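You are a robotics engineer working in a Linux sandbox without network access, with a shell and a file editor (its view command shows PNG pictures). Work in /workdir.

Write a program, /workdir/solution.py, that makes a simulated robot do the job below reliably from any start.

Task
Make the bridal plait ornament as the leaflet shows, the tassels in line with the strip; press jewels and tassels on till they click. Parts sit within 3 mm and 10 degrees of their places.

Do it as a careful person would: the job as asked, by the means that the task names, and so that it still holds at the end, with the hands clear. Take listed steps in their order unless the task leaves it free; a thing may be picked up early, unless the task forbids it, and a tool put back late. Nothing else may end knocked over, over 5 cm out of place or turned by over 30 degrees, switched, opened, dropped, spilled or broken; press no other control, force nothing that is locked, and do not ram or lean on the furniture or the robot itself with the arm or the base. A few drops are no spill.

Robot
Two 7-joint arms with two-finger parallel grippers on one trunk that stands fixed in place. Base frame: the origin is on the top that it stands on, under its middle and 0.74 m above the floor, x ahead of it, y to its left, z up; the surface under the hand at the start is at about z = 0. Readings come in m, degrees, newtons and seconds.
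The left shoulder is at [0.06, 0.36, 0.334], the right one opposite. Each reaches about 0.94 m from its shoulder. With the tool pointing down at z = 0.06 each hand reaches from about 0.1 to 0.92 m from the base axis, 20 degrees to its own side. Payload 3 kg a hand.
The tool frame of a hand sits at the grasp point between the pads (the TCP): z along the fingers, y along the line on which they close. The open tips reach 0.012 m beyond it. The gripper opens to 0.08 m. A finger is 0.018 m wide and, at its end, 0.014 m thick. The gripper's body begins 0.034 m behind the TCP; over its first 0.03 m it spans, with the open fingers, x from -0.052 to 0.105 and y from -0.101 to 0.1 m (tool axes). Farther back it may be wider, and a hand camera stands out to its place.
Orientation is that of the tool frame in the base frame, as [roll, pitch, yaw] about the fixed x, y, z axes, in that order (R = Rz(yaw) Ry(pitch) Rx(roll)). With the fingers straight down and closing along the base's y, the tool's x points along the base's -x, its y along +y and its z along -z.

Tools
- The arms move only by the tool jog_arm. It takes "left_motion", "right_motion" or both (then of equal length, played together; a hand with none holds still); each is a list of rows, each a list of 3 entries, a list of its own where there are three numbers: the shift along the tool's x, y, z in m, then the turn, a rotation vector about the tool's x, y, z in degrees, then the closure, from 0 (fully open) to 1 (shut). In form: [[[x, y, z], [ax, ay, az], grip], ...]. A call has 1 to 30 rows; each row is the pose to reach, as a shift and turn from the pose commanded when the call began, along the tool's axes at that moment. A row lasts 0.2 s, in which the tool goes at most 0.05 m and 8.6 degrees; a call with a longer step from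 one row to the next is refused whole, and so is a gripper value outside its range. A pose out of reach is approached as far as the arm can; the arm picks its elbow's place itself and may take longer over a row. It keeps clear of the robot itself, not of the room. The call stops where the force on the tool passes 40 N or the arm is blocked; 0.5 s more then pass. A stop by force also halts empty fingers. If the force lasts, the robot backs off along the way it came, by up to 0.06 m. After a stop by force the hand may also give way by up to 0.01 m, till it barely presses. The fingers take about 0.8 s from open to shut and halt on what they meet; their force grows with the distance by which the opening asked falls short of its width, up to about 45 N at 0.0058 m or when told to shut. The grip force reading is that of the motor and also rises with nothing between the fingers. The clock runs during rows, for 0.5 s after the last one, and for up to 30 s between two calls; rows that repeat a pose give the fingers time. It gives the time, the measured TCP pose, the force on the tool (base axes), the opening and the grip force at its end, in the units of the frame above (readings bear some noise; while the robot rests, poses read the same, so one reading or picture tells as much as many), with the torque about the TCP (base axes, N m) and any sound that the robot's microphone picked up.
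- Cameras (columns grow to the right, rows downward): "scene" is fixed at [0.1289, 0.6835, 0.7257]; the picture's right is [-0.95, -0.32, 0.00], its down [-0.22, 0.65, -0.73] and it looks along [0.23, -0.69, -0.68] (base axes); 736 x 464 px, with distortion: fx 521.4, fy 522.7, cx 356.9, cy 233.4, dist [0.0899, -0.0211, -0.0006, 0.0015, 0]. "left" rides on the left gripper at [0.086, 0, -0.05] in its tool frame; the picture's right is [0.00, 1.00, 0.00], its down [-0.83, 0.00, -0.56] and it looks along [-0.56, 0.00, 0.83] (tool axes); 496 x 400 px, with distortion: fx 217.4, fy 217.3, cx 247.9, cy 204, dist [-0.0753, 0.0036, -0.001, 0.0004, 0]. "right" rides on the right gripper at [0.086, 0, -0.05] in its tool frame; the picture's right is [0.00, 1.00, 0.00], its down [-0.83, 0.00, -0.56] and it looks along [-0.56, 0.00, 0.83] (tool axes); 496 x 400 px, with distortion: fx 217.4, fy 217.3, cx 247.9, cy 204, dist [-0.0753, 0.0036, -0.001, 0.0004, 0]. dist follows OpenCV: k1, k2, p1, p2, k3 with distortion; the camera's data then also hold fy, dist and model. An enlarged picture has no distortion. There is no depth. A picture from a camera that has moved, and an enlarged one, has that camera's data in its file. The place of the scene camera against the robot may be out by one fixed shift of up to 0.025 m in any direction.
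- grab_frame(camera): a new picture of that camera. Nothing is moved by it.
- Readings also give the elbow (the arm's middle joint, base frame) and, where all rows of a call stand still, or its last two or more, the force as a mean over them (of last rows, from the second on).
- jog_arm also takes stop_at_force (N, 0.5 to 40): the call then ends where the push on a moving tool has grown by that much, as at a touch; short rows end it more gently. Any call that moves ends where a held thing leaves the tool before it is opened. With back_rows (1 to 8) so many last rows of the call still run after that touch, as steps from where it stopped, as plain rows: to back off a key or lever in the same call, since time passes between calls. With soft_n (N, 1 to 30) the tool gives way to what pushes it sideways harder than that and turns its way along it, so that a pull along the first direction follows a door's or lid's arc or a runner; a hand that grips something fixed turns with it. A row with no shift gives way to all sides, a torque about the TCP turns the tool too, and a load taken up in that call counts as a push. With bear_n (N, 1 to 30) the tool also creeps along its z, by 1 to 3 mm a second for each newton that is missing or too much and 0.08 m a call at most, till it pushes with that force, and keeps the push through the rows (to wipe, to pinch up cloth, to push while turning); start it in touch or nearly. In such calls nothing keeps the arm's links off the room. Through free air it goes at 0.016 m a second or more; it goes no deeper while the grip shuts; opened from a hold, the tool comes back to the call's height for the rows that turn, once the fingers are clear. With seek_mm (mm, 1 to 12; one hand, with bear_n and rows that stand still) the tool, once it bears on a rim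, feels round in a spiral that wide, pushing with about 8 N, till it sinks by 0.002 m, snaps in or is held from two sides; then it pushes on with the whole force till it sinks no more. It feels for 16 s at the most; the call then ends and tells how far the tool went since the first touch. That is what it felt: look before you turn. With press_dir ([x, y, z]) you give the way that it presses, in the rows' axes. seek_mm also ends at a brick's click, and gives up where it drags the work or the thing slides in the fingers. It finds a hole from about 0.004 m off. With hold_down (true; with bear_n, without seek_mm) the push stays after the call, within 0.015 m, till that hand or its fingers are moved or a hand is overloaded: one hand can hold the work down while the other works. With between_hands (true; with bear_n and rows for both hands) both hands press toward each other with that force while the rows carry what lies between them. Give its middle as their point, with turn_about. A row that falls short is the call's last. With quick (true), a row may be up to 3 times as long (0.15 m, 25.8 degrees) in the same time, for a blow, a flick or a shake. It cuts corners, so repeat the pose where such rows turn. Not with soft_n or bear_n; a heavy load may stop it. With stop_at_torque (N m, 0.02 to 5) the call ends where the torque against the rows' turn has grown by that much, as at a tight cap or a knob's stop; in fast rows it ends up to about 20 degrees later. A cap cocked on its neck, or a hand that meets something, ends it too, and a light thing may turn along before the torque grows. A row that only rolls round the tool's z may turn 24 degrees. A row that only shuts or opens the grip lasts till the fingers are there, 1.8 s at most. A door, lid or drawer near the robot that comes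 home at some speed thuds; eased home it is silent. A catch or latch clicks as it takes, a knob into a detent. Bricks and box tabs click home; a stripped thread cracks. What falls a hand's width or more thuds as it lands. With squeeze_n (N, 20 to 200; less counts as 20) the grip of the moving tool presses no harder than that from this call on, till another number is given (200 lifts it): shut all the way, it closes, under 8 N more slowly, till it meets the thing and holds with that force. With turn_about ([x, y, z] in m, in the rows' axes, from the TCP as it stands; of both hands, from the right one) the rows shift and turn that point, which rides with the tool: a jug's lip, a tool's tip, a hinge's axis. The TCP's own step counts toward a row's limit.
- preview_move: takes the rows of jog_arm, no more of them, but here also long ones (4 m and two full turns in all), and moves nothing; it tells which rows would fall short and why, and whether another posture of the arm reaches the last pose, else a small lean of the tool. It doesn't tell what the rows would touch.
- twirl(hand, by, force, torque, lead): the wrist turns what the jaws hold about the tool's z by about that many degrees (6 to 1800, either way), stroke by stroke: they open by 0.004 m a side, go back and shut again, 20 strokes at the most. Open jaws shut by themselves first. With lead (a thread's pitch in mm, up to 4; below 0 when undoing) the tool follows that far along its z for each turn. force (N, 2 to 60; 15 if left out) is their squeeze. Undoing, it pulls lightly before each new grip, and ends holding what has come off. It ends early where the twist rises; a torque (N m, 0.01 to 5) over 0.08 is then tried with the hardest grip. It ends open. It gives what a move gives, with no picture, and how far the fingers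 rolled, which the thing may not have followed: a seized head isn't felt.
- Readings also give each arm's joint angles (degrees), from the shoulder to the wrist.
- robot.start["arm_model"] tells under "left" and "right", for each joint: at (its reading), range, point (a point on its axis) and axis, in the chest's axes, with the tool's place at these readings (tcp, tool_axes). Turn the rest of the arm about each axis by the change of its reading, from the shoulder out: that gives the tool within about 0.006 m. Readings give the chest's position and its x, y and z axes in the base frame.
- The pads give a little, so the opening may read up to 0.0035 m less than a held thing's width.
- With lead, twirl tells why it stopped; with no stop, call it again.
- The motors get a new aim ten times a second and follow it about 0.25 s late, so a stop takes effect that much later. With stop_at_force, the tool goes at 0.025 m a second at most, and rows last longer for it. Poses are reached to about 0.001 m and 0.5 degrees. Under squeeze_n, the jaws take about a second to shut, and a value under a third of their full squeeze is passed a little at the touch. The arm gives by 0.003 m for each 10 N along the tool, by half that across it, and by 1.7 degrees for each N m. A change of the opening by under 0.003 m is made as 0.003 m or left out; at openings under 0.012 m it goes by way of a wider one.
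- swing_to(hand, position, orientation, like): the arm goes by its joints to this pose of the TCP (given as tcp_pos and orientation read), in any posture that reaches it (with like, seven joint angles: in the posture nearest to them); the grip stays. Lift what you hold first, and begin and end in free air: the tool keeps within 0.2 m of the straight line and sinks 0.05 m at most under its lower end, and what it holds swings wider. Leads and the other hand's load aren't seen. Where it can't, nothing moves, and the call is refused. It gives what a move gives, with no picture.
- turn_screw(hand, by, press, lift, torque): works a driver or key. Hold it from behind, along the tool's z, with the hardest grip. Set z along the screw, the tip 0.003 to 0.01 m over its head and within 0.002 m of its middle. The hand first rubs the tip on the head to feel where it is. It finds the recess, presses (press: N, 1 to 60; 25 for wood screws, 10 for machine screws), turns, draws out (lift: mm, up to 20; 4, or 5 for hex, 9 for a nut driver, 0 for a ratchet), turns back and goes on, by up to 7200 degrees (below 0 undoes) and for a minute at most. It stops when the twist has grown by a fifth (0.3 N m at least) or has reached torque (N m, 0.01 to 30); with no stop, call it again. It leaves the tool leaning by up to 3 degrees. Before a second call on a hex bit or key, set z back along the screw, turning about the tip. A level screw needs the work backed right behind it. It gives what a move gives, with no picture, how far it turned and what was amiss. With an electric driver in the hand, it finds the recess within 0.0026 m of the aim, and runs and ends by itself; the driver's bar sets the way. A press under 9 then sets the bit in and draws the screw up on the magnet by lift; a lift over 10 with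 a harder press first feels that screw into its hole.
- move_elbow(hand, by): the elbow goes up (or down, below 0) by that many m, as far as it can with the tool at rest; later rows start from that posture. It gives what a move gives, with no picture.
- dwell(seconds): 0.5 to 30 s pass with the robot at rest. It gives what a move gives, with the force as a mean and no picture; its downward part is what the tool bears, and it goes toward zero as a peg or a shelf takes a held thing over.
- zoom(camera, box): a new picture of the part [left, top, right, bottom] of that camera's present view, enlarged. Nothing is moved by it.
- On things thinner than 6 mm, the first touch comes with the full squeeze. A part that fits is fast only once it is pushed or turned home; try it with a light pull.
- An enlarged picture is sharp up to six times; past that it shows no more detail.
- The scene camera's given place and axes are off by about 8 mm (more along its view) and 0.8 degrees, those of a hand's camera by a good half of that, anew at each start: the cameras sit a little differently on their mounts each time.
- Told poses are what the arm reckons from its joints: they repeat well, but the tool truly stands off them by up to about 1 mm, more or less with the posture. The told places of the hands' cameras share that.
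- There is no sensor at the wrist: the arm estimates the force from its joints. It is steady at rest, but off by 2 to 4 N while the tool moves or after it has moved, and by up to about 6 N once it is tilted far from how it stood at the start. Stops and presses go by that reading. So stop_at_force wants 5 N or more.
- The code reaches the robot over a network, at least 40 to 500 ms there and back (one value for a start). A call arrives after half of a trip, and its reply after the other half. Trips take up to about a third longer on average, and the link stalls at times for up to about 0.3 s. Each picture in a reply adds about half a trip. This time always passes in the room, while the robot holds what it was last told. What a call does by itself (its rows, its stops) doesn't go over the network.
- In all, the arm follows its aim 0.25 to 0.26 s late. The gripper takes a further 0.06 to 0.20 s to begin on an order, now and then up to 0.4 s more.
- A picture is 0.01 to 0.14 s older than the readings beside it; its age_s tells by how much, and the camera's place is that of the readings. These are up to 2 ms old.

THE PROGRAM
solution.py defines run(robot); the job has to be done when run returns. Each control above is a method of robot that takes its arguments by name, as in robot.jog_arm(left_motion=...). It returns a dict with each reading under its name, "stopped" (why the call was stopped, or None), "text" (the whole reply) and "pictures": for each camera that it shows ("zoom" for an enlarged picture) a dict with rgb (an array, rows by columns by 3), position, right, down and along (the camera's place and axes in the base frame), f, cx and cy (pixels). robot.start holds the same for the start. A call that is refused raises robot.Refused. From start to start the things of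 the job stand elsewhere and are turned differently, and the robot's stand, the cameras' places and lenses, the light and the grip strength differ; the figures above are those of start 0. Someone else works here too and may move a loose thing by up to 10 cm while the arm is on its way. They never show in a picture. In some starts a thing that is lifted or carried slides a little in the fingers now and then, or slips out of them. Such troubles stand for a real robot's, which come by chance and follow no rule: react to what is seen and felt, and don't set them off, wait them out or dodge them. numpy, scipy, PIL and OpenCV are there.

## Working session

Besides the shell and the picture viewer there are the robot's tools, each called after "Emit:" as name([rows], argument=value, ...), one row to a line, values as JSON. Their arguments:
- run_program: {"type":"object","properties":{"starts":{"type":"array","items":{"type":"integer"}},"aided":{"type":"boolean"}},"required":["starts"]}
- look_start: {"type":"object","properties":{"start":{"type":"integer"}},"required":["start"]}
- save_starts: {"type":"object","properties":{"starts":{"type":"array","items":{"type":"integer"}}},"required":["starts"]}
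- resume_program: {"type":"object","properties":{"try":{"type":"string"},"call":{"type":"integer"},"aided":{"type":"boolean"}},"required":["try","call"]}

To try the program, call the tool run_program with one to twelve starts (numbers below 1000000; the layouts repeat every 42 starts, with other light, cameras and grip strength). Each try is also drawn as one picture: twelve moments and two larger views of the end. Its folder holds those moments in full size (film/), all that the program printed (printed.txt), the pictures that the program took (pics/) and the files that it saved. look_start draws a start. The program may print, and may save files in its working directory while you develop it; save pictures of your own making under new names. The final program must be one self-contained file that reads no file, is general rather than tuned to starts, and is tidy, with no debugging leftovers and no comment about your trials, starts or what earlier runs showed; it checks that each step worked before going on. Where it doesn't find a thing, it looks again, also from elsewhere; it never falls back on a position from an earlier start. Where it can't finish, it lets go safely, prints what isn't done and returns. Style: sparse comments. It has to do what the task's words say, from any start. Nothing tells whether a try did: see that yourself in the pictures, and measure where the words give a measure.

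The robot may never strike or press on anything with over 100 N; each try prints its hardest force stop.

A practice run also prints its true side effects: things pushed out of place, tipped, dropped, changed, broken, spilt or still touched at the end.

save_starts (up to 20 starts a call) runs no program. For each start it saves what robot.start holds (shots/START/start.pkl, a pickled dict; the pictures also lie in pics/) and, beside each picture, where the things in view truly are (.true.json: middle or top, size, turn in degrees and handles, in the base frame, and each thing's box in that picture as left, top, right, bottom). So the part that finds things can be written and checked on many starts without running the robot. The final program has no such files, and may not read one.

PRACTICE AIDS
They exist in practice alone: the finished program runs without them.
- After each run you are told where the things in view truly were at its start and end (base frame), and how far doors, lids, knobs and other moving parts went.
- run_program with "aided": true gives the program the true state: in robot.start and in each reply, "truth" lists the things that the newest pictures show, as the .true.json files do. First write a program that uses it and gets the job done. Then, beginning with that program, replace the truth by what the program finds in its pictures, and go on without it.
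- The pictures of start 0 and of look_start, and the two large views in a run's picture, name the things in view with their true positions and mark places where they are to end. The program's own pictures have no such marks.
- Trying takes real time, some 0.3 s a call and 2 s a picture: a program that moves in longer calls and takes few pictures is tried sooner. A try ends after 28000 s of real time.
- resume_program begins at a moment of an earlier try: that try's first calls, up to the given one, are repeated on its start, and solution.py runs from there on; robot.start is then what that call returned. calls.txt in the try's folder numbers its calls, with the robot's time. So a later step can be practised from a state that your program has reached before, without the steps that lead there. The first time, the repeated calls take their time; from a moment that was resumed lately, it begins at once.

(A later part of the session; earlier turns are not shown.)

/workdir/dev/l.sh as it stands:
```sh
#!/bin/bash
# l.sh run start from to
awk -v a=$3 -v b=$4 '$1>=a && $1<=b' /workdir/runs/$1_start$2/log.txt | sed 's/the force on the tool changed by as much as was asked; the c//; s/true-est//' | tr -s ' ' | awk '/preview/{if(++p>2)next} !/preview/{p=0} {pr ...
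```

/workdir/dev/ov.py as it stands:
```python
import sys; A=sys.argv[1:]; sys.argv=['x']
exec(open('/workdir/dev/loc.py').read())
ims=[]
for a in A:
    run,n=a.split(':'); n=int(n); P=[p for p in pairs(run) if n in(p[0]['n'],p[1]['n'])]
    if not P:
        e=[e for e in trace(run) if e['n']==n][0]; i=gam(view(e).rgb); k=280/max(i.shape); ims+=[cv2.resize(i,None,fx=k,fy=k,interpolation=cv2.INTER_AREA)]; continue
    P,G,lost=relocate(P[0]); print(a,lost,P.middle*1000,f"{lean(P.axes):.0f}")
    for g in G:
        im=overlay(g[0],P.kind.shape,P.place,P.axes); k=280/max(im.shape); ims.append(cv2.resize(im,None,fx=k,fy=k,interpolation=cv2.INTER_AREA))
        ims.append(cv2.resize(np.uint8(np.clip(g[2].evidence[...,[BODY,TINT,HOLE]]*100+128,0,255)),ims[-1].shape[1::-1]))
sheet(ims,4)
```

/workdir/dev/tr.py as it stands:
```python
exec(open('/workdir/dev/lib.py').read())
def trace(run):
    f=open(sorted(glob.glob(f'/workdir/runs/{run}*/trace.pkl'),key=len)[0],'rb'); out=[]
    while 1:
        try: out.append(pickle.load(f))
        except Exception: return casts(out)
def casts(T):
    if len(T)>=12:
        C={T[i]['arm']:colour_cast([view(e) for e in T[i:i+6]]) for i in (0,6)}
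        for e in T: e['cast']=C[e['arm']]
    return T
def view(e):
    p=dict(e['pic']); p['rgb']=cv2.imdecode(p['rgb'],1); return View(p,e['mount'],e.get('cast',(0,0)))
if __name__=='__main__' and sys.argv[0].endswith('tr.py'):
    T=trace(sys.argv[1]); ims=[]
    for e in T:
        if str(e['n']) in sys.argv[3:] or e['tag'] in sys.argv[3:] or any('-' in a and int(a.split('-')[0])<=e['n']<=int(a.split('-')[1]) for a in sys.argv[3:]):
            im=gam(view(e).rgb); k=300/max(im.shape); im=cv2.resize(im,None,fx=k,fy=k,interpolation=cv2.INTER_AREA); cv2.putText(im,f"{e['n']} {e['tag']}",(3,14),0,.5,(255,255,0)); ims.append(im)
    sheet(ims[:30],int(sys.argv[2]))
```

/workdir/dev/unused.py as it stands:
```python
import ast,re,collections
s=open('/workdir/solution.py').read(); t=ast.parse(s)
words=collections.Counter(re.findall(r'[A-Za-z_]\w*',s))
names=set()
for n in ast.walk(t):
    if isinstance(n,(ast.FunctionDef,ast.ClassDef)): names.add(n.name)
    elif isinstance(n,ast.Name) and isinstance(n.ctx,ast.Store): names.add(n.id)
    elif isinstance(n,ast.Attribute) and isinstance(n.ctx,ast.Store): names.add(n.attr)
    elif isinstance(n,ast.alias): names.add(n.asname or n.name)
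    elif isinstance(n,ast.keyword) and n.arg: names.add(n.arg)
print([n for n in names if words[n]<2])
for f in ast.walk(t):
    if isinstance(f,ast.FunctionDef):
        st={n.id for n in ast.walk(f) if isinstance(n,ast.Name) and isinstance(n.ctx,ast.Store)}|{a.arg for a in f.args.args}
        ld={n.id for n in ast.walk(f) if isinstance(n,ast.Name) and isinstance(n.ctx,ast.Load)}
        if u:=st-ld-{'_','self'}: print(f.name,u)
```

```bash
cd /workdir && grep "pin origin" runs/050_start2031/log.txt | awk '{printf "%s:%s,%s ",$1,$6,$7}'; echo; dev/l.sh 050 2031 418 470 | grep -v preview | cut -c1-170; dev/l.sh 050 2036 540 560 | cut -c1-170; python dev/ov.py 050_start2036:548 048_start2027:479
```

```text
113:352.7,-190.1] 137:352.6,-190.4] 165:352.9,-190.1] 187:353.,-190.3] 215:353.6,-190. 241:353.7,-189.8] 264:352.7,-190.2] 284:353.3,-189. 303:353.3,-187.9] 375:353.1,-186.2] 405:354.,-185.4] 433:353.7,-187. 478:354.,-186.3] 499:352.,-186.6] 534:352.4,-187.3] 560:352.5,-187.3] 603:352.9,-174.3] 
423 648 loc l red [312.8 63.3 12. ] lean 0 yaw 3 | [ 0.2 -0.3 -0.2] tilt 0 yaw 3.0
426 652 loc l red [312.5 63.4 12. ] lean 0 yaw 2 | [ 0.5 -0.4 -0.2] tilt 0 yaw 3.0
426 652 take 2.2 w20 a0 s0 [312.8 63.3 25.7] h330 t0 -> FIT [ 353.6 -344.7 44.5] h300 t0
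430 661 width 20.5 held [-0.7 -0. 13.3] pitch -0.1 yaw -32 j[ 38. 9. 10. 157. -7. 14. -156.]
433 666 pin origin [ 353.7 -187. ]
435 668 slide(tool) [ 0.6 -0.3 0.2] tilt 0/0 yaw -28.0
436 672 stop [ 353.8 -346.6 45.6] [0.9, 0.6, 1.7]
437 676 stop [ 354.4 -348.2 42.4] [0.2, 1.1, 3.0]
440 683 SETBACK Obstructed no click | [ 40.5 -134.4 18.8] tilt 0 yaw 137.0
444 692 release [ 270.2 -250.7 25. ] h300 t0 j[ 58. 45. 14. 103. -17. 35. -158.]
465 709 stock tN(527,192)1.00 tN(172,160)1.00 tN(239,45)0.98 jr(270,-250)1.00 jg(380,-247)0.61 jg(374,-131)0.59 jg(362,-248)0.55
470 718 loc l red [ 269.9 -250.5 12. ] lean 0 yaw -23 | [ 0.1 0.5 -0.2] tilt 0 yaw -23.0
541 742 == tassel 3 (real 703 cpu 52)
548 751 loc r None [187.5 228.4 21.2] lean 162 yaw 26 | [-1.5 0.9 -0.2] tilt 18 yaw -154.0
551 756 loc r None [193.4 228.9 2.1] lean 18 yaw 26 | [-0.9 0.8 -1.1] tilt 18 yaw -154.0
552 756 take 8.5 w20 a0 s0 [235.1 250.5 33.6] h26 t0 -> RELAY [292.8 263.1 31.5] h30 t-15
556 766 width 18.9 held [-46.5 1.2 31.2] pitch -16.8 yaw -0 j[ 64. 37. 10. 107. -10. 37. -126.]
559 770 release [291.7 262.9 31. ] h30 t-15 j[ 56. 52. 14. 86. -3. 56. -142.]
048_start2027:479  [203.74 223.74  16.  ] 164
```

View /workdir/dev/t.png

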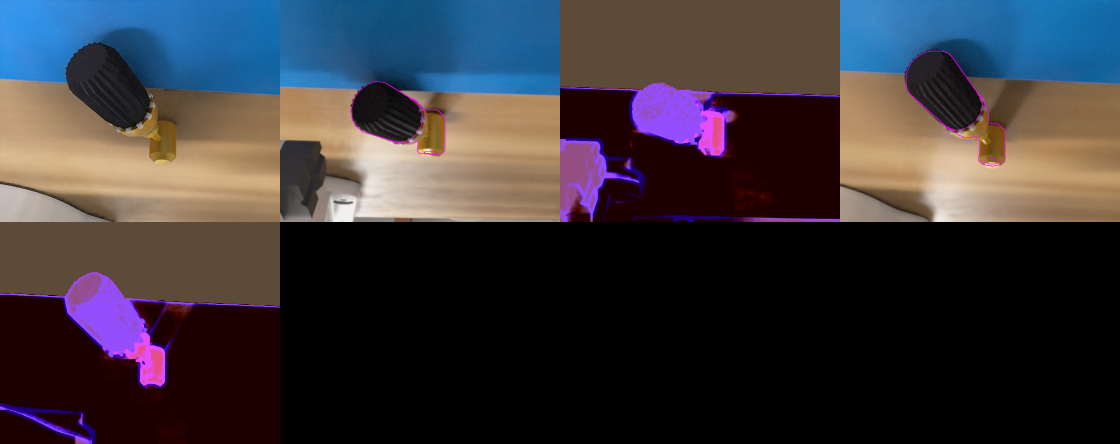

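```bash
cd /workdir && dev/l.sh 050 2031 545 617 | grep -v preview | cut -c1-170; python dev/tr.py 050_start2031 5 560-604
```

```text
552 868 loc l None [526.2 162.8 0. ] lean 0 yaw 92 | [-0.5 -0.3 -0.6] tilt 1 yaw -88.0
553 868 take 2.1 w13.5 a0 s0 [526.1 164.6 15.8] h92 t-15 -> FIT [378.8 -27.5 36.3] h90 t-15
557 878 width 12.5 held [ 2.1 0. 15.5] pitch -14.9 yaw 0 j[ 23. 21. 0. 137. 40. 21. -103.]
560 884 pin origin [ 352.5 -187.3]
561 886 stop the held thing left the tool; the commanded pose is now the [378.4 -27. 60.5] [0.3, 0.4, 1.4]
561 886 SETBACK Slipped stopped in row 6 (left hand): the held thing left the tool; the commanded pose is now the measured one | [-172.5 -162.3 20.4] tilt 0 yaw -90.0
561 886 holding False w5.4
568 891 stock jg(380,-247)0.61 jg(374,-131)0.59 jg(362,-248)0.55 tN(430,-59)0.99 wp(354,-154)0.72 jN(353,-51)0.58 jg(336,-127)0.55
573 901 loc l None [439.7 -89.3 19.3] lean 72 yaw 92 | [ 0.2 0. -0.1] tilt 72 yaw -88.0
577 908 loc l None [439.6 -89.4 18.7] lean 71 yaw 92 | [ 0.2 0.2 -0.1] tilt 72 yaw -88.0
577 908 take 12.5 w68.5 a0 s0 [425.5 -62.2 28.8] h182 t-33 -> RELAY [155.6 -50.1 16.5] h180 t42
582 919 width 68.2 held [ -5.8 -27.5 16.2] pitch 38.1 yaw 90 j[ 86. 32. -36. 130. -59. 11. 115.]
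585 926 release [156. -50. 16.6] h180 t42 j[ 31. 34. 32. 136. 30. 40. 34.]
593 937 loc l None [149.9 -77.9 0. ] lean 0 yaw 90 | [-0.9 0.3 -0.6] tilt 1 yaw -90.0
596 942 loc l None [149.8 -77.7 0. ] lean 0 yaw 90 | [-0.8 0.1 -0.6] tilt 1 yaw -90.0
596 942 take 1.3 w13.5 a0 s0 [149.9 -77.9 16. ] h90 t0 -> FIT [378.9 -29.3 36.5] h90 t0
600 952 width 13.1 held [ 0.6 0. 16. ] pitch 0.1 yaw 0 j[ 51. 17. 24. 146. -20. 20. 3.]
603 956 pin origin [ 352.9 -174.3]
605 958 slide(tool) [-0.1 -0.7 0.6] tilt 1/0 yaw -89.0
606 958 straight h90.0 | [-0.7 -0.1 0.4] tilt 1 yaw -89.0
607 963 stop [379.4 -17.6 37.7] [-0.2, 1.7, 2.4]
608 963 straight h90.0 | [-0.4 0.4 -0.3] tilt 1 yaw -89.0
609 967 heard snap
609 967 stop [379.3 -17.7 34.3] [-0.6, 1.7, 2.8]
609 967 release [379.3 -17.7 34.3] h90 t-0 j[ 31. 27. 16. 136. -23. 19. -24.]
617 980 END 27 real 857 cpu 59 MB 521 []
```

View /workdir/dev/t.png

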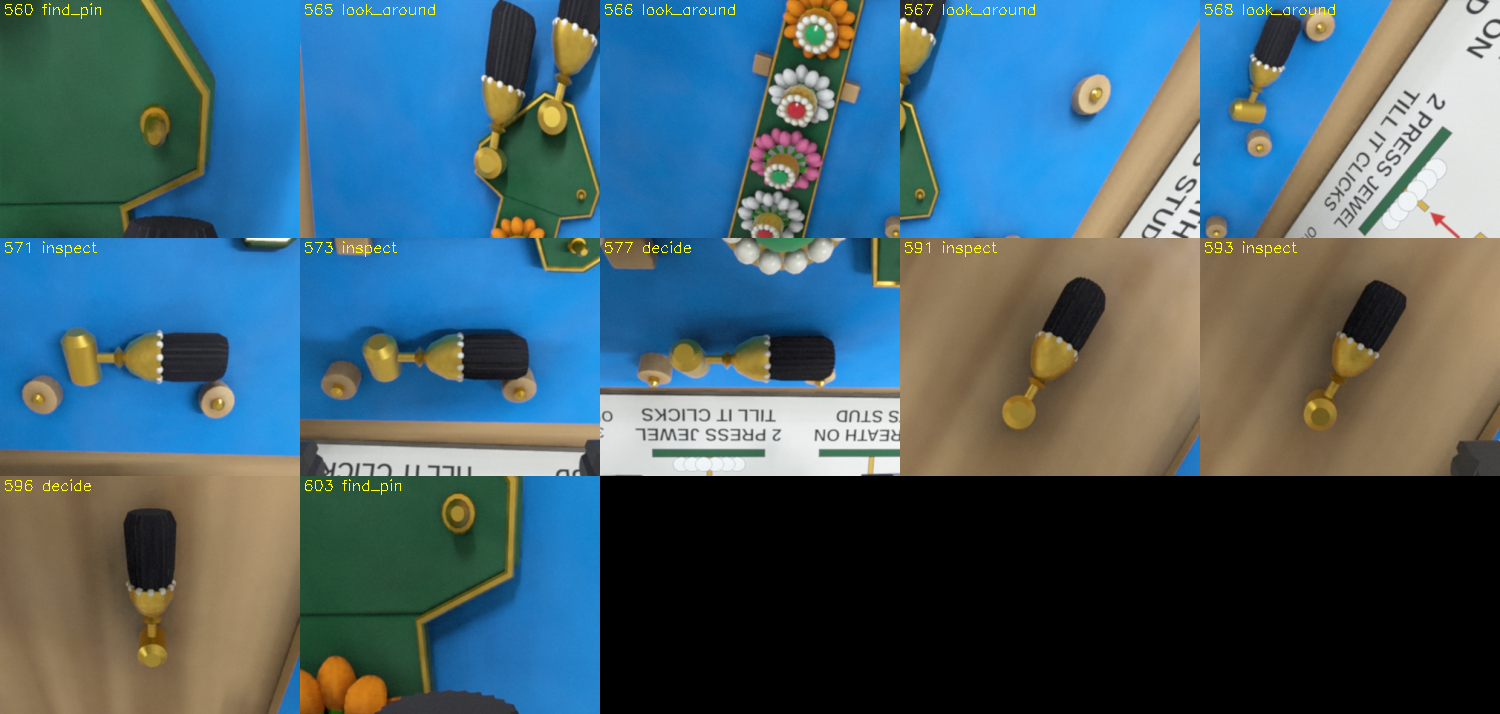

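```bash
cd /workdir && ls && cat mk.sh && wc -l src/*.py solution.py && awk 'length>120' src/*.py | head; python dev/unused.py
```

```text
__pycache__
bak
dev
mk.sh
pics
runs
shots
solution.py
src
start0
#!/bin/bash
cd /workdir; cat src/a_geom.py src/b_vision.py src/bb_overview.py src/c_arm.py src/d_room.py src/e_job.py > solution.py
[ "$1" = t ] && cat dev/trace.py >> solution.py
python -m py_compile solution.py && wc -l solution.py
   104 src/a_geom.py
   317 src/b_vision.py
   155 src/bb_overview.py
   267 src/c_arm.py
   345 src/d_room.py
   497 src/e_job.py
  1753 solution.py
  3438 total
['dtype', 'fy', 'initial', 'precision', 'linewidth', 'f_scale', 'interpolation', 'tag', 'file', 'stop_at_force', 'fx', 'reverse', '__getattr__', 'flags', 'borderMode', 'loss']
```

```bash
cd /workdir && cat src/e_job.py
```

```text
# ---------------------------------------------------------------- the job

TILES = [(u, v, u + 156, v + 140) for u in (40, 170, 300) for v in (0, 138)]
VIEWPOINTS = [(0.38, 0.2), (0.46, 0.16), (0.36, 0.12), (0.44, 0.27)]
CALIBRATION_POSES = [(60, 0, 0.03, 0.09), (0, 25, 0.06, 0.1), (-30, 0, 0, 0.06), (-100, 0, 0.06, 0.07),
                     (-170, 0, 0.02, 0.09), (-170, 20, 0.03, 0.06)]
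FIRM_SQUEEZE, GENTLE_SQUEEZE = 7, 3.6
ATTEMPTS, MISHAPS = 30, 4
STRIP_TO_WALL = 0.57


def varied(options, pose_of):
    """The options, less those whose tool axes are much like those of an earlier one."""
    earlier = []
    for option in options:
        if all(np.abs(pose_of(option)[1] - axes).max() > min(0.04 * len(earlier), 0.3) for axes in earlier):
            earlier.append(pose_of(option)[1])
            yield option


class Job:
    def __init__(self, robot):
        self.arms = [Arm(robot, "left"), Arm(robot, "right")]
        self.room = Room(self.arms)
        self.arm = self.part = self.plan = self.held = self.obstacle = self.doubt = None
        self.viewpoints, self.poor_views, self.mishaps = itertools.cycle(VIEWPOINTS), [], 0

    # -- moving

    def way(self, pose, *then):
        """Way points to the pose that keep clear of the room and that the arm can follow, or None."""
        arm, room = self.arm, self.room
        points = hand_points(max(arm.opening, arm.width))
        if self.held:
            points = np.vstack([points, self.part.kind.shape.points @ self.held[1].T + self.held[0]])
        for z in (TRAVEL_Z, 0.13, 0.33):
            start, end = [(at_height(place, max(place[2], z)), axes) for place, axes in (arm.aim, pose)]
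            out, back = [(room.berth(place), axes) for place, axes in (start, end)]
            upright = [(arm.home(z)[0], tool_axes(heading_of(axes))) for _, axes in (start, end)]
            for detour in ([], [out, back], [out, *upright, back], [out, arm.home(z), back]):
                crossing = arm.route([start, *detour, end], 0.02)[len(arm.route([start], 0.02)):]
                free = all(room.rise(points, *step) < 0 and arm.passes(*step) for step in crossing)
                if free and arm.reaches([start, *detour, end, pose, *then]):
                    return [start, *detour, end, pose]
        return None

    def follow(self, way):
        if not way:
            raise Setback("no free way")
        self.arm.move(*way, step=0.025 if self.held else 0.04)

    def go(self, pose):
        self.follow(self.way(pose))

    def withdraw(self, z=TRAVEL_Z):
        """Lift the hand. Close to an arm's base it has to back out along the fingers first."""
        arm, (place, axes) = self.arm, self.arm.aim
        while place[2] < z and self.room.rise(OPEN_HAND, at_height(place, z), axes) == np.inf:
            place = place - 6 * MM * axes[:, 2]
        if apart(place, arm.aim[0]) > MM:
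            arm.move((place, axes), step=0.005)
        arm.lift(z)

    def use(self, arm):
        """Bring this arm out and the other one out of the way."""
        if self.arm is arm:
            return
        if self.arm:
            self.go(self.arm.home(0.2))
            self.arm.park()
        self.arm = arm
        if arm:
            arm.swing(*arm.home(0.34))
            arm.move(arm.home(0.14))

    # -- looking

    def overlook(self):
        self.use(None)
        (x, y), views = next(self.viewpoints), []
        for arm in self.arms:
            arm.park()
        for arm in self.arms:
            arm.swing(np.array([x, y * arm.side, 0.34]), tool_axes(180, 20))
            views.append([arm.zoom(box) for box in TILES])
            arm.cast = colour_cast(views[-1])
            for view in views[-1]:
                view.cast = arm.cast
            arm.park()
        return views

    def take_stock(self, views):
        room, overviews = self.room, [Overview(tiles) for tiles in views]
        room.map_surroundings(overviews)
        room.phantoms.clear()
        parts = [part for arm, overview in zip(self.arms, overviews) for part in overview.parts(room.fitted)
                 if part.middle[1] * arm.side > -0.04 and room.credible(part)]
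        room.loose = distinct(parts)
        room.refresh()

    def prepare(self):
        """Find the strip, calibrate both hand cameras on its studs and list the parts."""
        room, views = self.room, self.overlook()
        overviews = [Overview(tiles) for tiles in views]
        strips = [strip for overview in overviews for strip in overview.strips()]
        if not strips:
            raise Setback("the strip is not in sight")
        room.origin, room.heading = strips[-1]
        room.map_surroundings(overviews)
        room.refresh()
        for arm, tiles in zip(self.arms, views):
            arm.wall = room.origin[1] - STRIP_TO_WALL
            self.use(arm)
            self.calibrate()
            for view in tiles:
                view.remount(arm.mount)
        self.take_stock(views)

    def calibrate(self):
        arm, room, sights = self.arm, self.room, []
        studs = [entry[0] for entry in PATTERN]
        mid = min(range(1, 5), key=lambda i: abs(apart(room.on_strip(studs[i], 0), arm.shoulder) - 0.52))
        for roll, tilt, ahead, below in CALIBRATION_POSES:
            target = room.on_strip(studs[mid], 0, SHOULDER_Z)
            outward = bearing(target - arm.shoulder)
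            axes = tool_axes(180 + outward + arm.side * roll, tilt)
            ways = (self.way((target - axes @ [ahead, 0, below] + extra * level(outward), axes))
                    for extra in (0, 0.04, 0.08))
            if way := next(filter(None, ways), None):
                self.follow(way)
                nearest = sorted(studs, key=lambda along: apart(room.on_strip(along, 0), arm.camera().hit(
                    arm.camera().centre, SHOULDER_Z)))
                sights += [(along, *sight) for along in nearest[:3] for sight in self.sight_stud(along)]
        if len(sights) < 8:
            raise Setback("too few studs in sight")

        def errors(x):
            out = [x[:3] / 25, x[3:6] / 2.5]
            for along, view, pixel in sights:
                view.remount(np.append(x[:3] * MM, x[3:6]))
                stud = at_height(room.origin[:2] + x[6:8] * MM, SHOULDER_Z) + along * MM * level(room.heading + x[8])
                out.append((view.project(stud) - pixel) / (view.scale(stud) * MM))
            return np.concatenate(out)

        result = least_squares(errors, np.zeros(9), loss="soft_l1", f_scale=0.3)
        if np.percentile(np.abs(result.fun[6:]), 75) > 0.6:
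            raise Setback("the studs do not match")
        arm.mount = np.append(result.x[:3] * MM, result.x[3:6])
        room.origin, room.heading = room.origin + at_height(result.x[6:8], 0) * MM, room.heading + result.x[8]

    def sight_stud(self, along):
        stud = self.room.on_strip(along, 0, SHOULDER_Z)
        view = self.arm.look(stud, 0.032)
        coarse, fine = appraise(view, stud_evidence, stud, 2, 8)
        score, place, _ = STUD.fit([fine], *STUD.find(coarse, stud, np.eye(3), 0.02)[1:], ANY[:2])
        pixel = view.project(place)
        if score > 20 and min(*pixel, *(view.rgb.shape[1::-1] - pixel)) > 50:
            yield view, pixel

    def vantage(self, part, wish):
        """Go to where the part can be seen from two sides, near the tool axes wished for; give the second pose."""
        arm, options, headings = self.arm, [], heading_of(wish[1]) + np.arange(0, 360, 15)
        failed = [axes for point, axes in self.poor_views if apart(point, part.middle) < 0.015]
        for heading, tilt in itertools.product(headings, (0, 15, -15, 30, 42, 52, 58)):
            axes = tool_axes(heading, tilt)
            other = np.abs(axes - wish[1]).max() + 4 * sum(np.abs(axes - poor).max() < 0.6 for poor in failed)
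            for back, stride in itertools.product((0, 0.03, 0.06), (0.06, 0.045, -0.06)):
                near = at_height(wish[0] - back * level(heading), part.middle[2] + 0.062 + 0.6 * back)
                far = near + stride * (UP / 4 - level(heading))
                cost = max(arm.strain(near, axes), arm.strain(far, axes)) + other + (other > 0.01) + 60 * back
                if cost < np.inf and (hidden := self.room.hidden(part, (far, axes))) < 7:
                    options.append((cost - 10 * stride + hidden, (far, axes), (near, axes)))

        def fair(pose):
            return in_view(pose, np.vstack(part.pieces)) and self.room.rise(OPEN_HAND, *pose) < 0

        clear = (poses for _, *poses in sorted(options, key=first) if all(map(fair, poses)))
        for far, near in itertools.islice(varied(clear, first), 12):
            if way := self.way(far, near):
                self.follow(way)
                return near
        part.trouble[arm.name] += 4
        raise (Hemmed if sum(part.trouble.values()) > 4 else Setback)(f"no view of the {part.kind.name}")

    def glance(self, part):
        radius, evidence = part.kind.shape.radius, part.kind.evidence
        if not self.room.ground[cells(part.middle)]:
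            evidence = beside_board(evidence)
        view = self.arm.look(part.middle, radius + 0.016)
        return (view, *appraise(view, evidence, part.middle, 0.25 / radius ** 0.5, 0.7 / radius ** 0.5))

    def inspect(self, part, wish):
        self.arm.opening = FULL_OPENING
        near = self.vantage(part, wish)
        glances = [self.glance(part)]
        self.arm.move(near)
        glances.append(self.glance(part))
        self.locate(part, glances, part.kind.rests)
        return glances

    def locate(self, part, glances, rests=()):
        """Fit the part's pose to the pictures, trying the ways it may rest besides the one believed."""
        shape, (views, coarse, fine) = part.kind.shape, zip(*glances)
        guesses = [shape.find(coarse[0], part.middle - axes @ shape.middle, axes, 0.012)
                   for axes in (part.axes, *rests)]
        guesses = [(0, *part.pose), *guesses[:2], *best_of(guesses[2:], 5)]
        guesses += best_of([shape.triangulate(coarse, *guess[1:], 0.02) for guess in guesses], 3)
        fits = best_of([shape.fit(coarse, *guess[1:], ANY, 1, 0.25) for guess in guesses], 2)
        _, place, axes = fits[0]
        for rolled in (axes @ turn([roll, 0, 0]) for roll in part.kind.lookalikes):
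            fits.append((0, place + (axes - rolled) @ shape.middle, rolled))
        fits = [shape.fit(fine, *fit[1:]) for fit in fits]
        rivals = [fit for fit in fits if fit[0] > 0.85 * best_of(fits)[0][0]] or fits
        _, place, axes = max(rivals, key=lambda fit: sum(shape.support(view, *fit[1:]) for view in fine))
        level_lean, slack = (6, 5.5) if part.kind.snaps else (11, 3)
        likeness = [shape.likeness(view, place, axes) for view in fine]
        if min(likeness) < 0.35 or np.mean(likeness) < 0.55 or not self.room.admits(shape, place, axes):
            raise Lost(f"the {part.kind.name} is not where it was")
        if lean(axes) < level_lean:
            ground = self.room.ground[cells(place + axes @ shape.middle + lathe([(0, 7)]))].max()
            place = at_height(place, ground) if abs(place[2] - ground) < slack * MM else place
            _, place, axes = shape.fit(fine, place, turn(bearing(axes[:, 0]) * UP), ANY[[0, 1, 5]])
        part.place, part.axes, part.score = place, axes, 1.0
        if part.kind is JEWEL:
            gems = [(view.seen, shape.overlay(view, place, axes) == TINT) for view in views]
            red, green = (sum(getattr(seen, c)[gem].sum() for seen, gem in gems) for c in ("red", "green"))
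            if lean(axes) < 50:
                part.colour = "red" if red > green else "green"

    def look_around(self, point):
        """List anew the loose parts near the point."""
        arm, room = self.arm, self.room
        arm.opening = FULL_OPENING
        home, axes = arm.home(0.2)
        ways = (self.way((at_height(point + share * (home - point), 0.2) - 0.04 * axes[:, 0], axes))
                for share in (0, 0.3, 0.6, 1))
        self.follow(next(filter(None, ways), None))
        overview = Overview([arm.zoom((u, v, u + 150, v + 125)) for u in (100, 246) for v in (0, 122)])
        seen = [part for part in overview.parts(room.fitted)
                if apart(part.middle, point) < 0.13 and room.credible(part)]
        room.loose += distinct(seen, room.loose)
        room.refresh()

    # -- taking and placing

    def decide(self, part, seat):
        """Look at the part closely and go over it; give a plan for the arm in use, or None if the part is seated."""
        plan = next(Planner(self.room, part, seat).plans(), None)
        easiest = min(self.arms, key=lambda arm: abs(apart(part.middle, arm.shoulder) - 0.57) + part.trouble[arm.name])
        self.use(plan.arm if plan else easiest)
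        glances = self.inspect(part, plan.entry if plan else (part.middle, self.arm.axes))
        for _ in range(4):
            if self.seated(part, seat):
                return None
            for plan in itertools.islice(varied(Planner(self.room, part, seat).plans(), lambda plan: plan.pick), 16):
                hover = at_height(plan.entry[0], part.middle[2] + 0.062), plan.entry[1]
                if plan.arm is not self.arm or (way := self.way(hover, plan.entry, plan.pick)):
                    break
            else:
                break
            if plan.arm is not self.arm:
                part.trouble[self.arm.name] += 2
                self.use(plan.arm)
                glances = self.inspect(part, plan.entry)
                continue
            if np.abs(self.arm.axes - hover[1]).max() < 0.2 and apart(self.arm.place, hover[0]) < 0.02:
                return plan
            self.follow(way)
            if self.room.hidden(part, hover) > 4:
                return plan
            before = part.middle
            glances.append(self.glance(part))
            self.locate(part, glances)
            if np.linalg.norm(part.middle - before) < 0.7 * MM:
                return plan
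        part.trouble[self.arm.name] += 4
        raise Hemmed(f"no way to take the {part.kind.name}")

    def seated(self, part, seat):
        return (seat.takes(part) and not part.kind.snaps and lean(part.axes) < 6
                and np.linalg.norm(part.place - self.room.on_strip(*seat.stud, seat.z)) < 3 * MM)

    def take(self, part, plan):
        arm, handle, (place, axes) = self.arm, plan.handle, plan.pick
        part.balks.append(axes)
        arm.opening = handle.opening
        arm.move((at_height(plan.entry[0], arm.aim[0][2]), axes), plan.entry, step=0.008)
        arm.feel(place, step=0.005)
        if arm.place[2] > place[2] + 2.5 * MM:
            raise Obstructed("the fingers met something")
        arm.grip((handle.width - (FIRM_SQUEEZE if part.kind.snaps else GENTLE_SQUEEZE)) * MM)
        if part.kind is LARGE:
            arm.grip(arm.opening, 4)
            arm.grip(arm.opening, 4)
        self.plan, self.held = plan, handle.closed_on(*relative(part.pose, arm.pose))
        if not self.holding():
            self.release()
            raise Setback(f"the grip on the {part.kind.name} failed")
        self.withdraw()
        part.start_afresh()

    def holding(self):
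        """Whether the part is between the fingers. The large wreath is too soft to be felt, so it is looked for."""
        arm, shape = self.arm, self.part.kind.shape
        if self.part.kind is not LARGE:
            return arm.opening + 1.8 * MM < arm.width < (self.plan.handle.width + 3) * MM
        place, axes = carried(self.held, arm.pose)
        view = arm.look(place + axes @ shape.middle, shape.radius)
        stems = colours(view, place).stem
        return stems[shape.overlay(view, place, axes) == TINT].mean() > 0.15

    def release(self):
        arm, opening = self.arm, self.plan.handle.opening
        attempt(arm.ease)
        self.part.place, self.part.axes = carried(self.held, arm.pose)
        self.held = None
        self.room.refresh()
        for rows in (1, 3, 6):
            if attempt(arm.grip, opening, rows) and arm.width > opening - 4 * MM:
                break
        self.withdraw(TRAVEL_Z + 0.01)

    def set_down(self, seat):
        arm, part = self.arm, self.part
        part.place, part.axes = carried(self.held, arm.aim)
        planner, touched = Planner(self.room, part, seat), False
        while plan := planner.setting_down(self.plan._replace(pick=arm.aim, held=self.held)):
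            place, axes = carried(self.held, plan.drop)
            part.visits.append(place + axes @ part.kind.shape.middle)
            if way := self.way((plan.drop[0] + 0.024 * UP, plan.drop[1]), plan.drop):
                self.follow(way)
                arm.lower(plan.drop[0][2])
                if touched or arm.place[2] < plan.drop[0][2] + 9 * MM:
                    return self.release()
                touched = True
                arm.lift()
            berth = 0.06 if touched else 0.02
            planner.spots = [entry for entry in planner.spots if apart(entry[1], part.visits[-1]) > berth]
        raise Setback("no free place")

    def find_pin(self, seat):
        pin = self.room.on_strip(*seat.stud, seat.pin_z)
        coarse, fine = appraise(self.arm.look(pin, 0.022), stud_evidence, pin, 3, 10)
        shape = PIN if seat.kind.snaps else STUD
        for reach in (0.004, 0.012):
            score, place, _ = shape.fit([fine], *shape.find(coarse, pin, np.eye(3), reach)[1:], ANY[:2])
            if score > 12:
                self.room.origin = self.room.origin + place - pin
                return
        raise Mishap("the stud is not in sight")

    def fit_on(self, seat):
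        arm, room, axes = self.arm, self.room, self.plan.drop[1]
        self.go(beside(room.on_strip(*seat.stud), axes))
        self.find_pin(seat)
        home = room.on_strip(*seat.stud, seat.z) - axes @ self.held[0]
        tip = home[2] + seat.pin_z + PIN_LENGTH - seat.z
        arm.move((at_height(home, TRAVEL_Z), axes), (at_height(home, tip + 5 * MM), axes), step=0.02)
        if seat.kind.snaps:
            self.press_home(home, tip)
            room.loose.remove(self.part)
            seat.part = self.part
        else:
            with contextlib.suppress(Slipped):
                arm.lower(max(self.plan.drop[0][2], home[2] + MM))
        self.release()

    def press_home(self, home, tip):
        """Press till it clicks. A part that has slid in the pads stops on the pin's tip and is tried to each side."""
        arm, axes = self.arm, self.arm.aim[1]
        arm.clicked = False
        for shift in (0, 2.5, -2.5, 5, -5):
            if shift:
                aside = home + shift * MM * level(heading_of(axes))
                arm.move(*[(at_height(place, tip + 5 * MM), axes) for place in (arm.aim[0], aside)], step=0.005)
            for force in (12, 21, 27, 32, 32):
                if self.part.kind is TASSEL:
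                    self.straighten()
                attempt(arm.lower, home[2] - 0.015, force, 0.018 / force)
                if arm.clicked:
                    return
                if arm.place[2] > tip - 1.5 * MM:
                    break
            else:
                break
        raise Obstructed("no click")

    def straighten(self):
        """Bring the held tassel in line with the strip. It can swivel between the pads, but not once it has clicked."""
        arm, socket = self.arm, carried(self.held, self.arm.pose)[0]
        view, = appraise(arm.look(arm.place, 0.03), trinket_evidence, socket, 4)
        for finger in fingers(arm.width):
            outline = cv2.convexHull(np.int32(view.project(finger @ arm.axes.T + arm.place)))
            view.evidence *= cv2.fillConvexPoly(np.ones(view.index.shape, np.uint8), outline, 0)[..., None]
        askew = max(range(-15, 16),
                    key=lambda angle: TASSEL.shape.score([view], socket, turn((self.room.heading + angle) * UP)))
        if abs(askew) > 8:
            raise Setback("the tassel has shifted in the fingers")
        if abs(askew) > 2:
            attempt(arm.move, carried((arm.aim[0] - socket, arm.aim[1]), (socket, turn(-askew * UP))))

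    # -- the order of work

    def choose(self, seat):
        stud = self.room.on_strip(*seat.stud)
        parts = [part for part in self.room.loose if part.kind is seat.kind and part.colour in (seat.colour, None)]
        return min(parts, default=None, key=lambda part: apart(part.middle, stud) + (part.colour != seat.colour)
                   + 15 * max(0.75 - part.score, 0) + sum(part.trouble.values()) / 8 - (part is self.part))

    def advance(self, seat):
        """One step toward filling the seat: find its part, turn or move it, fit it or see that it is seated."""
        if not self.held:
            if self.doubt is not None:
                attempt(self.look_around, self.doubt)
            part = self.obstacle or next(iter(self.room.in_the_way(seat)), None) or self.choose(seat)
            self.part, self.obstacle, self.doubt = part, None, None
            if not part:
                return self.take_stock(self.overlook())
            plan = self.decide(part, seat)
            if not plan:
                self.room.loose.remove(part)
                seat.part = part
                return
            self.take(part, plan)
        if not self.holding():
            raise Slipped(f"the {self.part.kind.name} is not in the hand")
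        if self.plan.fits:
            self.fit_on(seat)
        else:
            self.set_down(seat)

    def recover(self, setback, seat):
        room, part = self.room, self.part
        if isinstance(setback, (Obstructed, Mishap)) and self.arm:
            self.doubt = self.arm.place
        if isinstance(setback, Mishap) and self.arm and part:
            part.trouble[self.arm.name] += 2
            part.balks.append(self.arm.axes)
        if self.held and self.holding():
            if not isinstance(setback, Slipped):
                self.plan = self.plan._replace(fits=False)
                part.balks.append(self.plan.pick[1])
        elif self.held or isinstance(setback, Lost):
            self.doubt = self.arm.place if self.held else part.middle
            self.poor_views.append((self.doubt, self.arm.axes))
            room.phantoms += [part] * (part.score < 0.8)
            room.loose.remove(part)
            self.held = None
        elif isinstance(setback, Hemmed) and self.choose(seat) is part:
            room.brush_cloth(part.middle)
            others = [other for other in room.loose if other is not part and apart(other.middle, part.middle) < 0.14]
            self.obstacle = min(others, default=None, key=lambda other: apart(other.middle, part.middle)
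                                + sum(other.trouble.values()) + len(other.visits))
        if self.arm:
            self.withdraw()

    def fill(self, seat):
        for _ in range(ATTEMPTS):
            try:
                self.advance(seat)
            except Setback as setback:
                self.mishaps += isinstance(setback, Mishap)
                if self.mishaps >= MISHAPS:
                    break
                attempt(self.recover, setback, seat)
            if seat.part:
                self.mishaps = 0
                break
        self.let_go()

    def let_go(self):
        """Lower what is still in the hand till it rests on something, and open."""
        if self.held:
            attempt(self.arm.lower, 0.0)
            attempt(self.release)

    def run(self):
        if any(attempt(self.prepare) for _ in VIEWPOINTS):
            for seat in self.room.seats:
                if self.mishaps < MISHAPS and (not seat.below or seat.below.part):
                    self.fill(seat)
        attempt(self.use, None)
        missing = [seat.name for seat in self.room.seats if not seat.part]
        print("Not done: " + ", ".join(missing) if missing else "The ornament is complete.")


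def attempt(step, *arguments):
    try:
        step(*arguments)
    except Setback:
        return False
    return True


def run(robot):
    Job(robot).run()
```

```bash
cd /workdir && cat src/c_arm.py
```

```text
# ---------------------------------------------------------------- arms

CAMERA_PLACE = np.array([0.086, 0.0, -0.05])
CAMERA_AXES = np.array([[0, -0.827, -0.562], [1, 0, 0], [0, -0.562, 0.827]])
TRAVEL_Z = 0.072
FULL_OPENING = 0.08


class Setback(Exception):
    """A step did not work; the job looks again and retries."""


class Slipped(Setback):
    """The robot felt a part leave the fingers."""


class Mishap(Setback):
    """The room is not as it was mapped: the hand met something hard, or a stud is gone."""


class Obstructed(Setback):
    """Something that is not on the map may be in the way."""


class Lost(Setback):
    """A part is not where it was last seen."""


class Hemmed(Setback):
    """The fingers or the camera cannot get at a part."""


def in_view(pose, points):
    """Whether the hand camera sees the points well between its picture's top edge and the hand."""
    _, down, along = (((points - pose[0]) @ pose[1] - CAMERA_PLACE) @ CAMERA_AXES).T
    return np.minimum(0.68 * along + 0.73 * down, 0.57 * along - 0.82 * down).min() > 0.016


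def wrist_of(place, axes):
    return place - 0.21 * axes[:, 2]


class Chain:
    """Kinematics of one arm, from the robot's own model."""

    def __init__(self, start, name):
        model = {key: np.array(value) for key, value in start["arm_model"][name].items()}
        self.zero, self.tool = model["at"], model["tool_axes"].T
        self.hinges = unit(model["axis"])
        self.points = np.vstack([model["point"], model["tcp"]]) + start["chest position"]

    def forward(self, joints):
        turns = turn(self.hinges * (joints - self.zero)[:, None])
        points, hinges, frame = [self.points[0]], [], np.eye(3)
        for i, link in enumerate(np.diff(self.points, axis=0)):
            hinges.append(frame @ self.hinges[i])
            frame = frame @ turns[i]
            points.append(points[-1] + frame @ link)
        return np.array(points), np.array(hinges), frame @ self.tool

    def solve(self, place, axes, guess):
        """Joint angles for the pose, with the upper arm's twist kept as guessed."""
        joints, free = np.array(guess, float), [0, 1, 3, 4, 5, 6]
        for _ in range(40):
            points, hinges, frame = self.forward(joints)
            error = np.append(place - points[-1], 0.3 * Rotation.from_matrix(axes @ frame.T).as_rotvec())
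            jacobian = np.hstack([np.cross(hinges, points[-1] - points[:-1]), 0.3 * hinges])[free]
            step = np.degrees(np.linalg.solve(jacobian @ jacobian.T + 1e-4 * np.eye(6), jacobian @ error))
            joints[free] += step * min(1, 20 / (np.abs(step).max() + 1e-9))
        return joints


class Arm:
    def __init__(self, robot, name):
        self.robot, self.name = robot, name
        self.chain = Chain(robot.start, name)
        self.side = 1 if name == "left" else -1
        self.shoulder = self.chain.points[0]
        self.lens = robot.start["pictures"][name]
        self.mount, self.cast = np.zeros(6), (0, 0)
        self.opening, self.wall = FULL_OPENING, -np.inf
        self.parked = self.clicked = False
        self.read(robot.start)
        self.aim = self.pose

    def read(self, reply):
        self.stopped = reply.get("stopped") or ""
        self.clicked |= any(sound in str(reply.get("heard")) for sound in ("snap", "click"))
        self.place = np.array(reply[self.name + "_tcp_pos"])
        self.axes = Rotation.from_euler("xyz", reply[self.name + "_orientation"], degrees=True).as_matrix()
        self.joints = np.array(reply[self.name + "_joint angles"])
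        self.width, self.elbow = reply[self.name + "_width"], reply[self.name + "_elbow"]

    @property
    def pose(self):
        return self.place, self.axes

    def leeway(self, joint):
        """How much farther a joint at this point may go toward the wall on the right."""
        return joint[1] - self.wall - 0.15

    def polar(self, place, axes):
        """Radius, azimuth and height about the shoulder, then wrist roll and tilt."""
        azimuth = bearing(place - self.shoulder)
        roll = wrap(self.side * (bearing(axes[:, 1]) - 90 - azimuth) + 45) - 45
        tilt = np.degrees(np.arctan2(axes[2, 0], -axes[2, 2]))
        return np.array([apart(place, self.shoulder), azimuth, place[2], roll, tilt])

    def route(self, poses, step=0.04, swing=7.0):
        """Poses from here through `poses`, on arcs about the shoulder and within the wrist's roll."""
        out, last = [], self.polar(*self.aim)
        for pose in poses:
            goal = self.polar(*pose)
            d = goal - last
            length = np.linalg.norm([d[0], np.radians(d[1]) * max(goal[0], last[0]), d[2]])
            angle = np.hypot(d[1] + self.side * d[3], d[4])
            for share in np.linspace(0, 1, int(max(length / step, angle / swing)) + 2)[1:]:
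                radius, azimuth, z, roll, tilt = last + share * d
                out.append((at_height(self.shoulder + radius * level(azimuth), z),
                            tool_axes(180 + azimuth + self.side * roll, tilt)))
            last = goal
        return out

    def rows(self, poses):
        """The poses as rows for the robot, with a turn that runs on smoothly past half a revolution."""
        rows, last = [], np.zeros(3)
        for shift, axes in (relative(pose, self.aim) for pose in poses[:30]):
            vector = Rotation.from_matrix(axes).as_rotvec(degrees=True)
            last = min(vector, vector - 360 * unit(vector), key=lambda v: np.linalg.norm(v - last))
            rows.append([shift.tolist(), last.tolist(), 1 - min(self.opening / FULL_OPENING, 1)])
        return {self.name + "_motion": rows}

    def jog(self, poses, **options):
        self.parked = False
        self.read(self.robot.jog_arm(**self.rows(poses), **options))
        self.aim = poses[-1]
        if "as much as was asked" in self.stopped:
            place, axes = min(poses, key=lambda pose: abs(pose[0][2] - self.place[2]))
            self.aim = at_height(place, self.place[2]), axes
        else:
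            self.check_stop()

    def check_stop(self):
        if self.stopped:
            self.aim = self.pose
            raise (Slipped if "left the tool" in self.stopped else Mishap)(self.stopped)

    def move(self, *poses, step=0.04):
        """Go through the poses, in stages so short that the elbow cannot drift into the wall."""
        path = self.route(poses, step)
        while path:
            rows = int(np.clip((self.leeway(self.elbow) - 0.02) / (0.7 * step), 2, 30))
            self.jog(path[:rows])
            del path[:rows]
            if np.linalg.norm(self.place - self.aim[0]) > 3 * MM:
                self.aim = self.pose
                raise Setback(f"the {self.name} arm fell short")
            if self.place[2] > 0.06:
                self.raise_elbow()

    def feel(self, goal, force=9, step=0.003):
        """Go straight to the goal, or until the tool meets that force."""
        place, axes = self.aim
        line = np.linspace(place, goal, min(int(np.linalg.norm(goal - place) / step) + 2, 31))[1:]
        self.jog([(point, axes) for point in line], stop_at_force=force)

    def lower(self, z, force=9, step=0.003):
        self.feel(at_height(self.aim[0], z), force, step)

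    def ease(self):
        """Take the load off a tool that is pressing down."""
        if self.place[2] > self.aim[0][2] + MM:
            self.jog([(at_height(self.aim[0], self.place[2]), self.aim[1])])

    def grip(self, opening, rows=1):
        """Drive the jaws to the opening. A soft part that gives way may be reported as having left them."""
        self.opening = opening
        with contextlib.suppress(Slipped):
            self.jog([self.aim] * rows)

    def lift(self, z=TRAVEL_Z):
        place, axes = self.aim
        if place[2] < z - MM:
            heights = [h for h in place[2] + np.array([2, 5, 9, 15, 24]) * MM if h < z]
            self.move(*[(at_height(place, height), axes) for height in [*heights, z]], step=0.015)

    def reaches(self, poses):
        try:
            return "fall short" not in self.robot.preview_move(**self.rows(self.route(poses, 0.2, 50)))["text"]
        except self.robot.Refused:
            return False

    def fold(self, place, axes):
        """How far out the forearm stays. At about 0.3 m it meets the arm's own base."""
        wrist = at_height(wrist_of(place, axes) - self.shoulder, 0)
        return np.linalg.norm(wrist) + 0.13 * max(-axes[:, 2] @ unit(wrist), 0)

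    def passes(self, place, axes):
        return self.fold(place, axes) > 0.33 and self.leeway(wrist_of(place, axes)) > -0.01

    def strain(self, place, axes):
        """How awkward a pose is for this arm: 0 is easy, infinite is out of range."""
        wrist = wrist_of(place, axes)
        radius, azimuth, _, roll, _ = self.polar(wrist, axes)
        fold, room = self.fold(place, axes), np.linalg.norm(place - 0.28 * axes[:, 2] - self.shoulder * [1, -1, 1])
        trunk = np.hypot(*(self.shoulder + np.clip(-self.shoulder @ level(azimuth), 0, radius) * level(azimuth))[:2])
        if min(fold - 0.345, 0.785 - radius, 150 - abs(roll + 45), room - 0.15, trunk - 0.105, self.leeway(wrist)) <= 0:
            return np.inf
        excess = [(0.42 - fold) / 0.05, (radius - 0.72) / 0.05, (abs(roll + 45) - 115) / 30, (0.2 - room) / 0.04,
                  (0.15 - trunk) / 0.025, (0.1 - self.leeway(wrist)) / 0.05]
        return sum(max(value, 0) ** 2 for value in excess)

    def twist(self, pose, other):
        """The cost of rolling the wrist from one pose to the other."""
        return abs(self.polar(*pose)[3] - self.polar(*other)[3]) / 150

    def raise_elbow(self):
        if abs(self.joints[2]) > (25 if self.leeway(self.elbow) > 0.06 else 12):
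            with contextlib.suppress(self.robot.Refused):
                self.read(self.robot.move_elbow(hand=self.name, by=0.2))

    def swing(self, place, axes):
        """Go by the joints to a pose in free air, ending with the elbow up."""
        _, azimuth, _, roll, _ = self.polar(place, axes)
        joints = self.chain.solve(place, axes, [-self.side * azimuth, 20, 0, 125, 0, 45, roll])
        orientation = Rotation.from_matrix(axes).as_euler("xyz", degrees=True)
        try:
            self.read(self.robot.swing_to(hand=self.name, position=place.tolist(),
                                          orientation=orientation.tolist(), like=joints.tolist()))
        except self.robot.Refused:
            return self.move((place, axes))
        self.parked, self.aim = False, (place, axes)
        self.check_stop()

    def home(self, z):
        return np.array([0.29, -0.1 * self.side, z]), tool_axes(180 - 70 * self.side)

    def park(self):
        if not self.parked:
            self.opening = FULL_OPENING
            if self.place[2] < 0.33:
                self.move((at_height(self.aim[0], 0.34), self.aim[1]))
            self.swing(at_height(self.shoulder + [0.47, 0, 0], 0.5), tool_axes(180))
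            self.parked = True

    def camera(self):
        axes = self.axes @ CAMERA_AXES
        told = dict(position=self.place + self.axes @ CAMERA_PLACE,
                    right=axes[:, 0], down=axes[:, 1], along=axes[:, 2])
        return View({**self.lens, **told}, self.mount)

    def zoom(self, box):
        picture = self.robot.zoom(camera=self.name, box=[int(v) for v in box])["pictures"]["zoom"]
        return View(picture, self.mount, self.cast)

    def look(self, point, radius):
        """An enlarged picture of what lies within `radius` of the point."""
        camera = self.camera()
        ring = point + radius * np.array([level(a) for a in range(0, 360, 45)]) @ camera.axes.T
        ideal = (camera.project(ring) - camera.centre) / camera.f
        r2 = np.minimum((ideal ** 2).sum(1, keepdims=True), 3)
        pixels = camera.centre + camera.f * ideal * (1 + self.lens["dist"][0] * r2 + self.lens["dist"][1] * r2 ** 2)
        size = np.array(self.lens["rgb"].shape[1::-1])
        low = np.clip(pixels.min(0), 0, size - 30)
        return self.zoom([*low, *np.clip(pixels.max(0), low + 30, size)])
```

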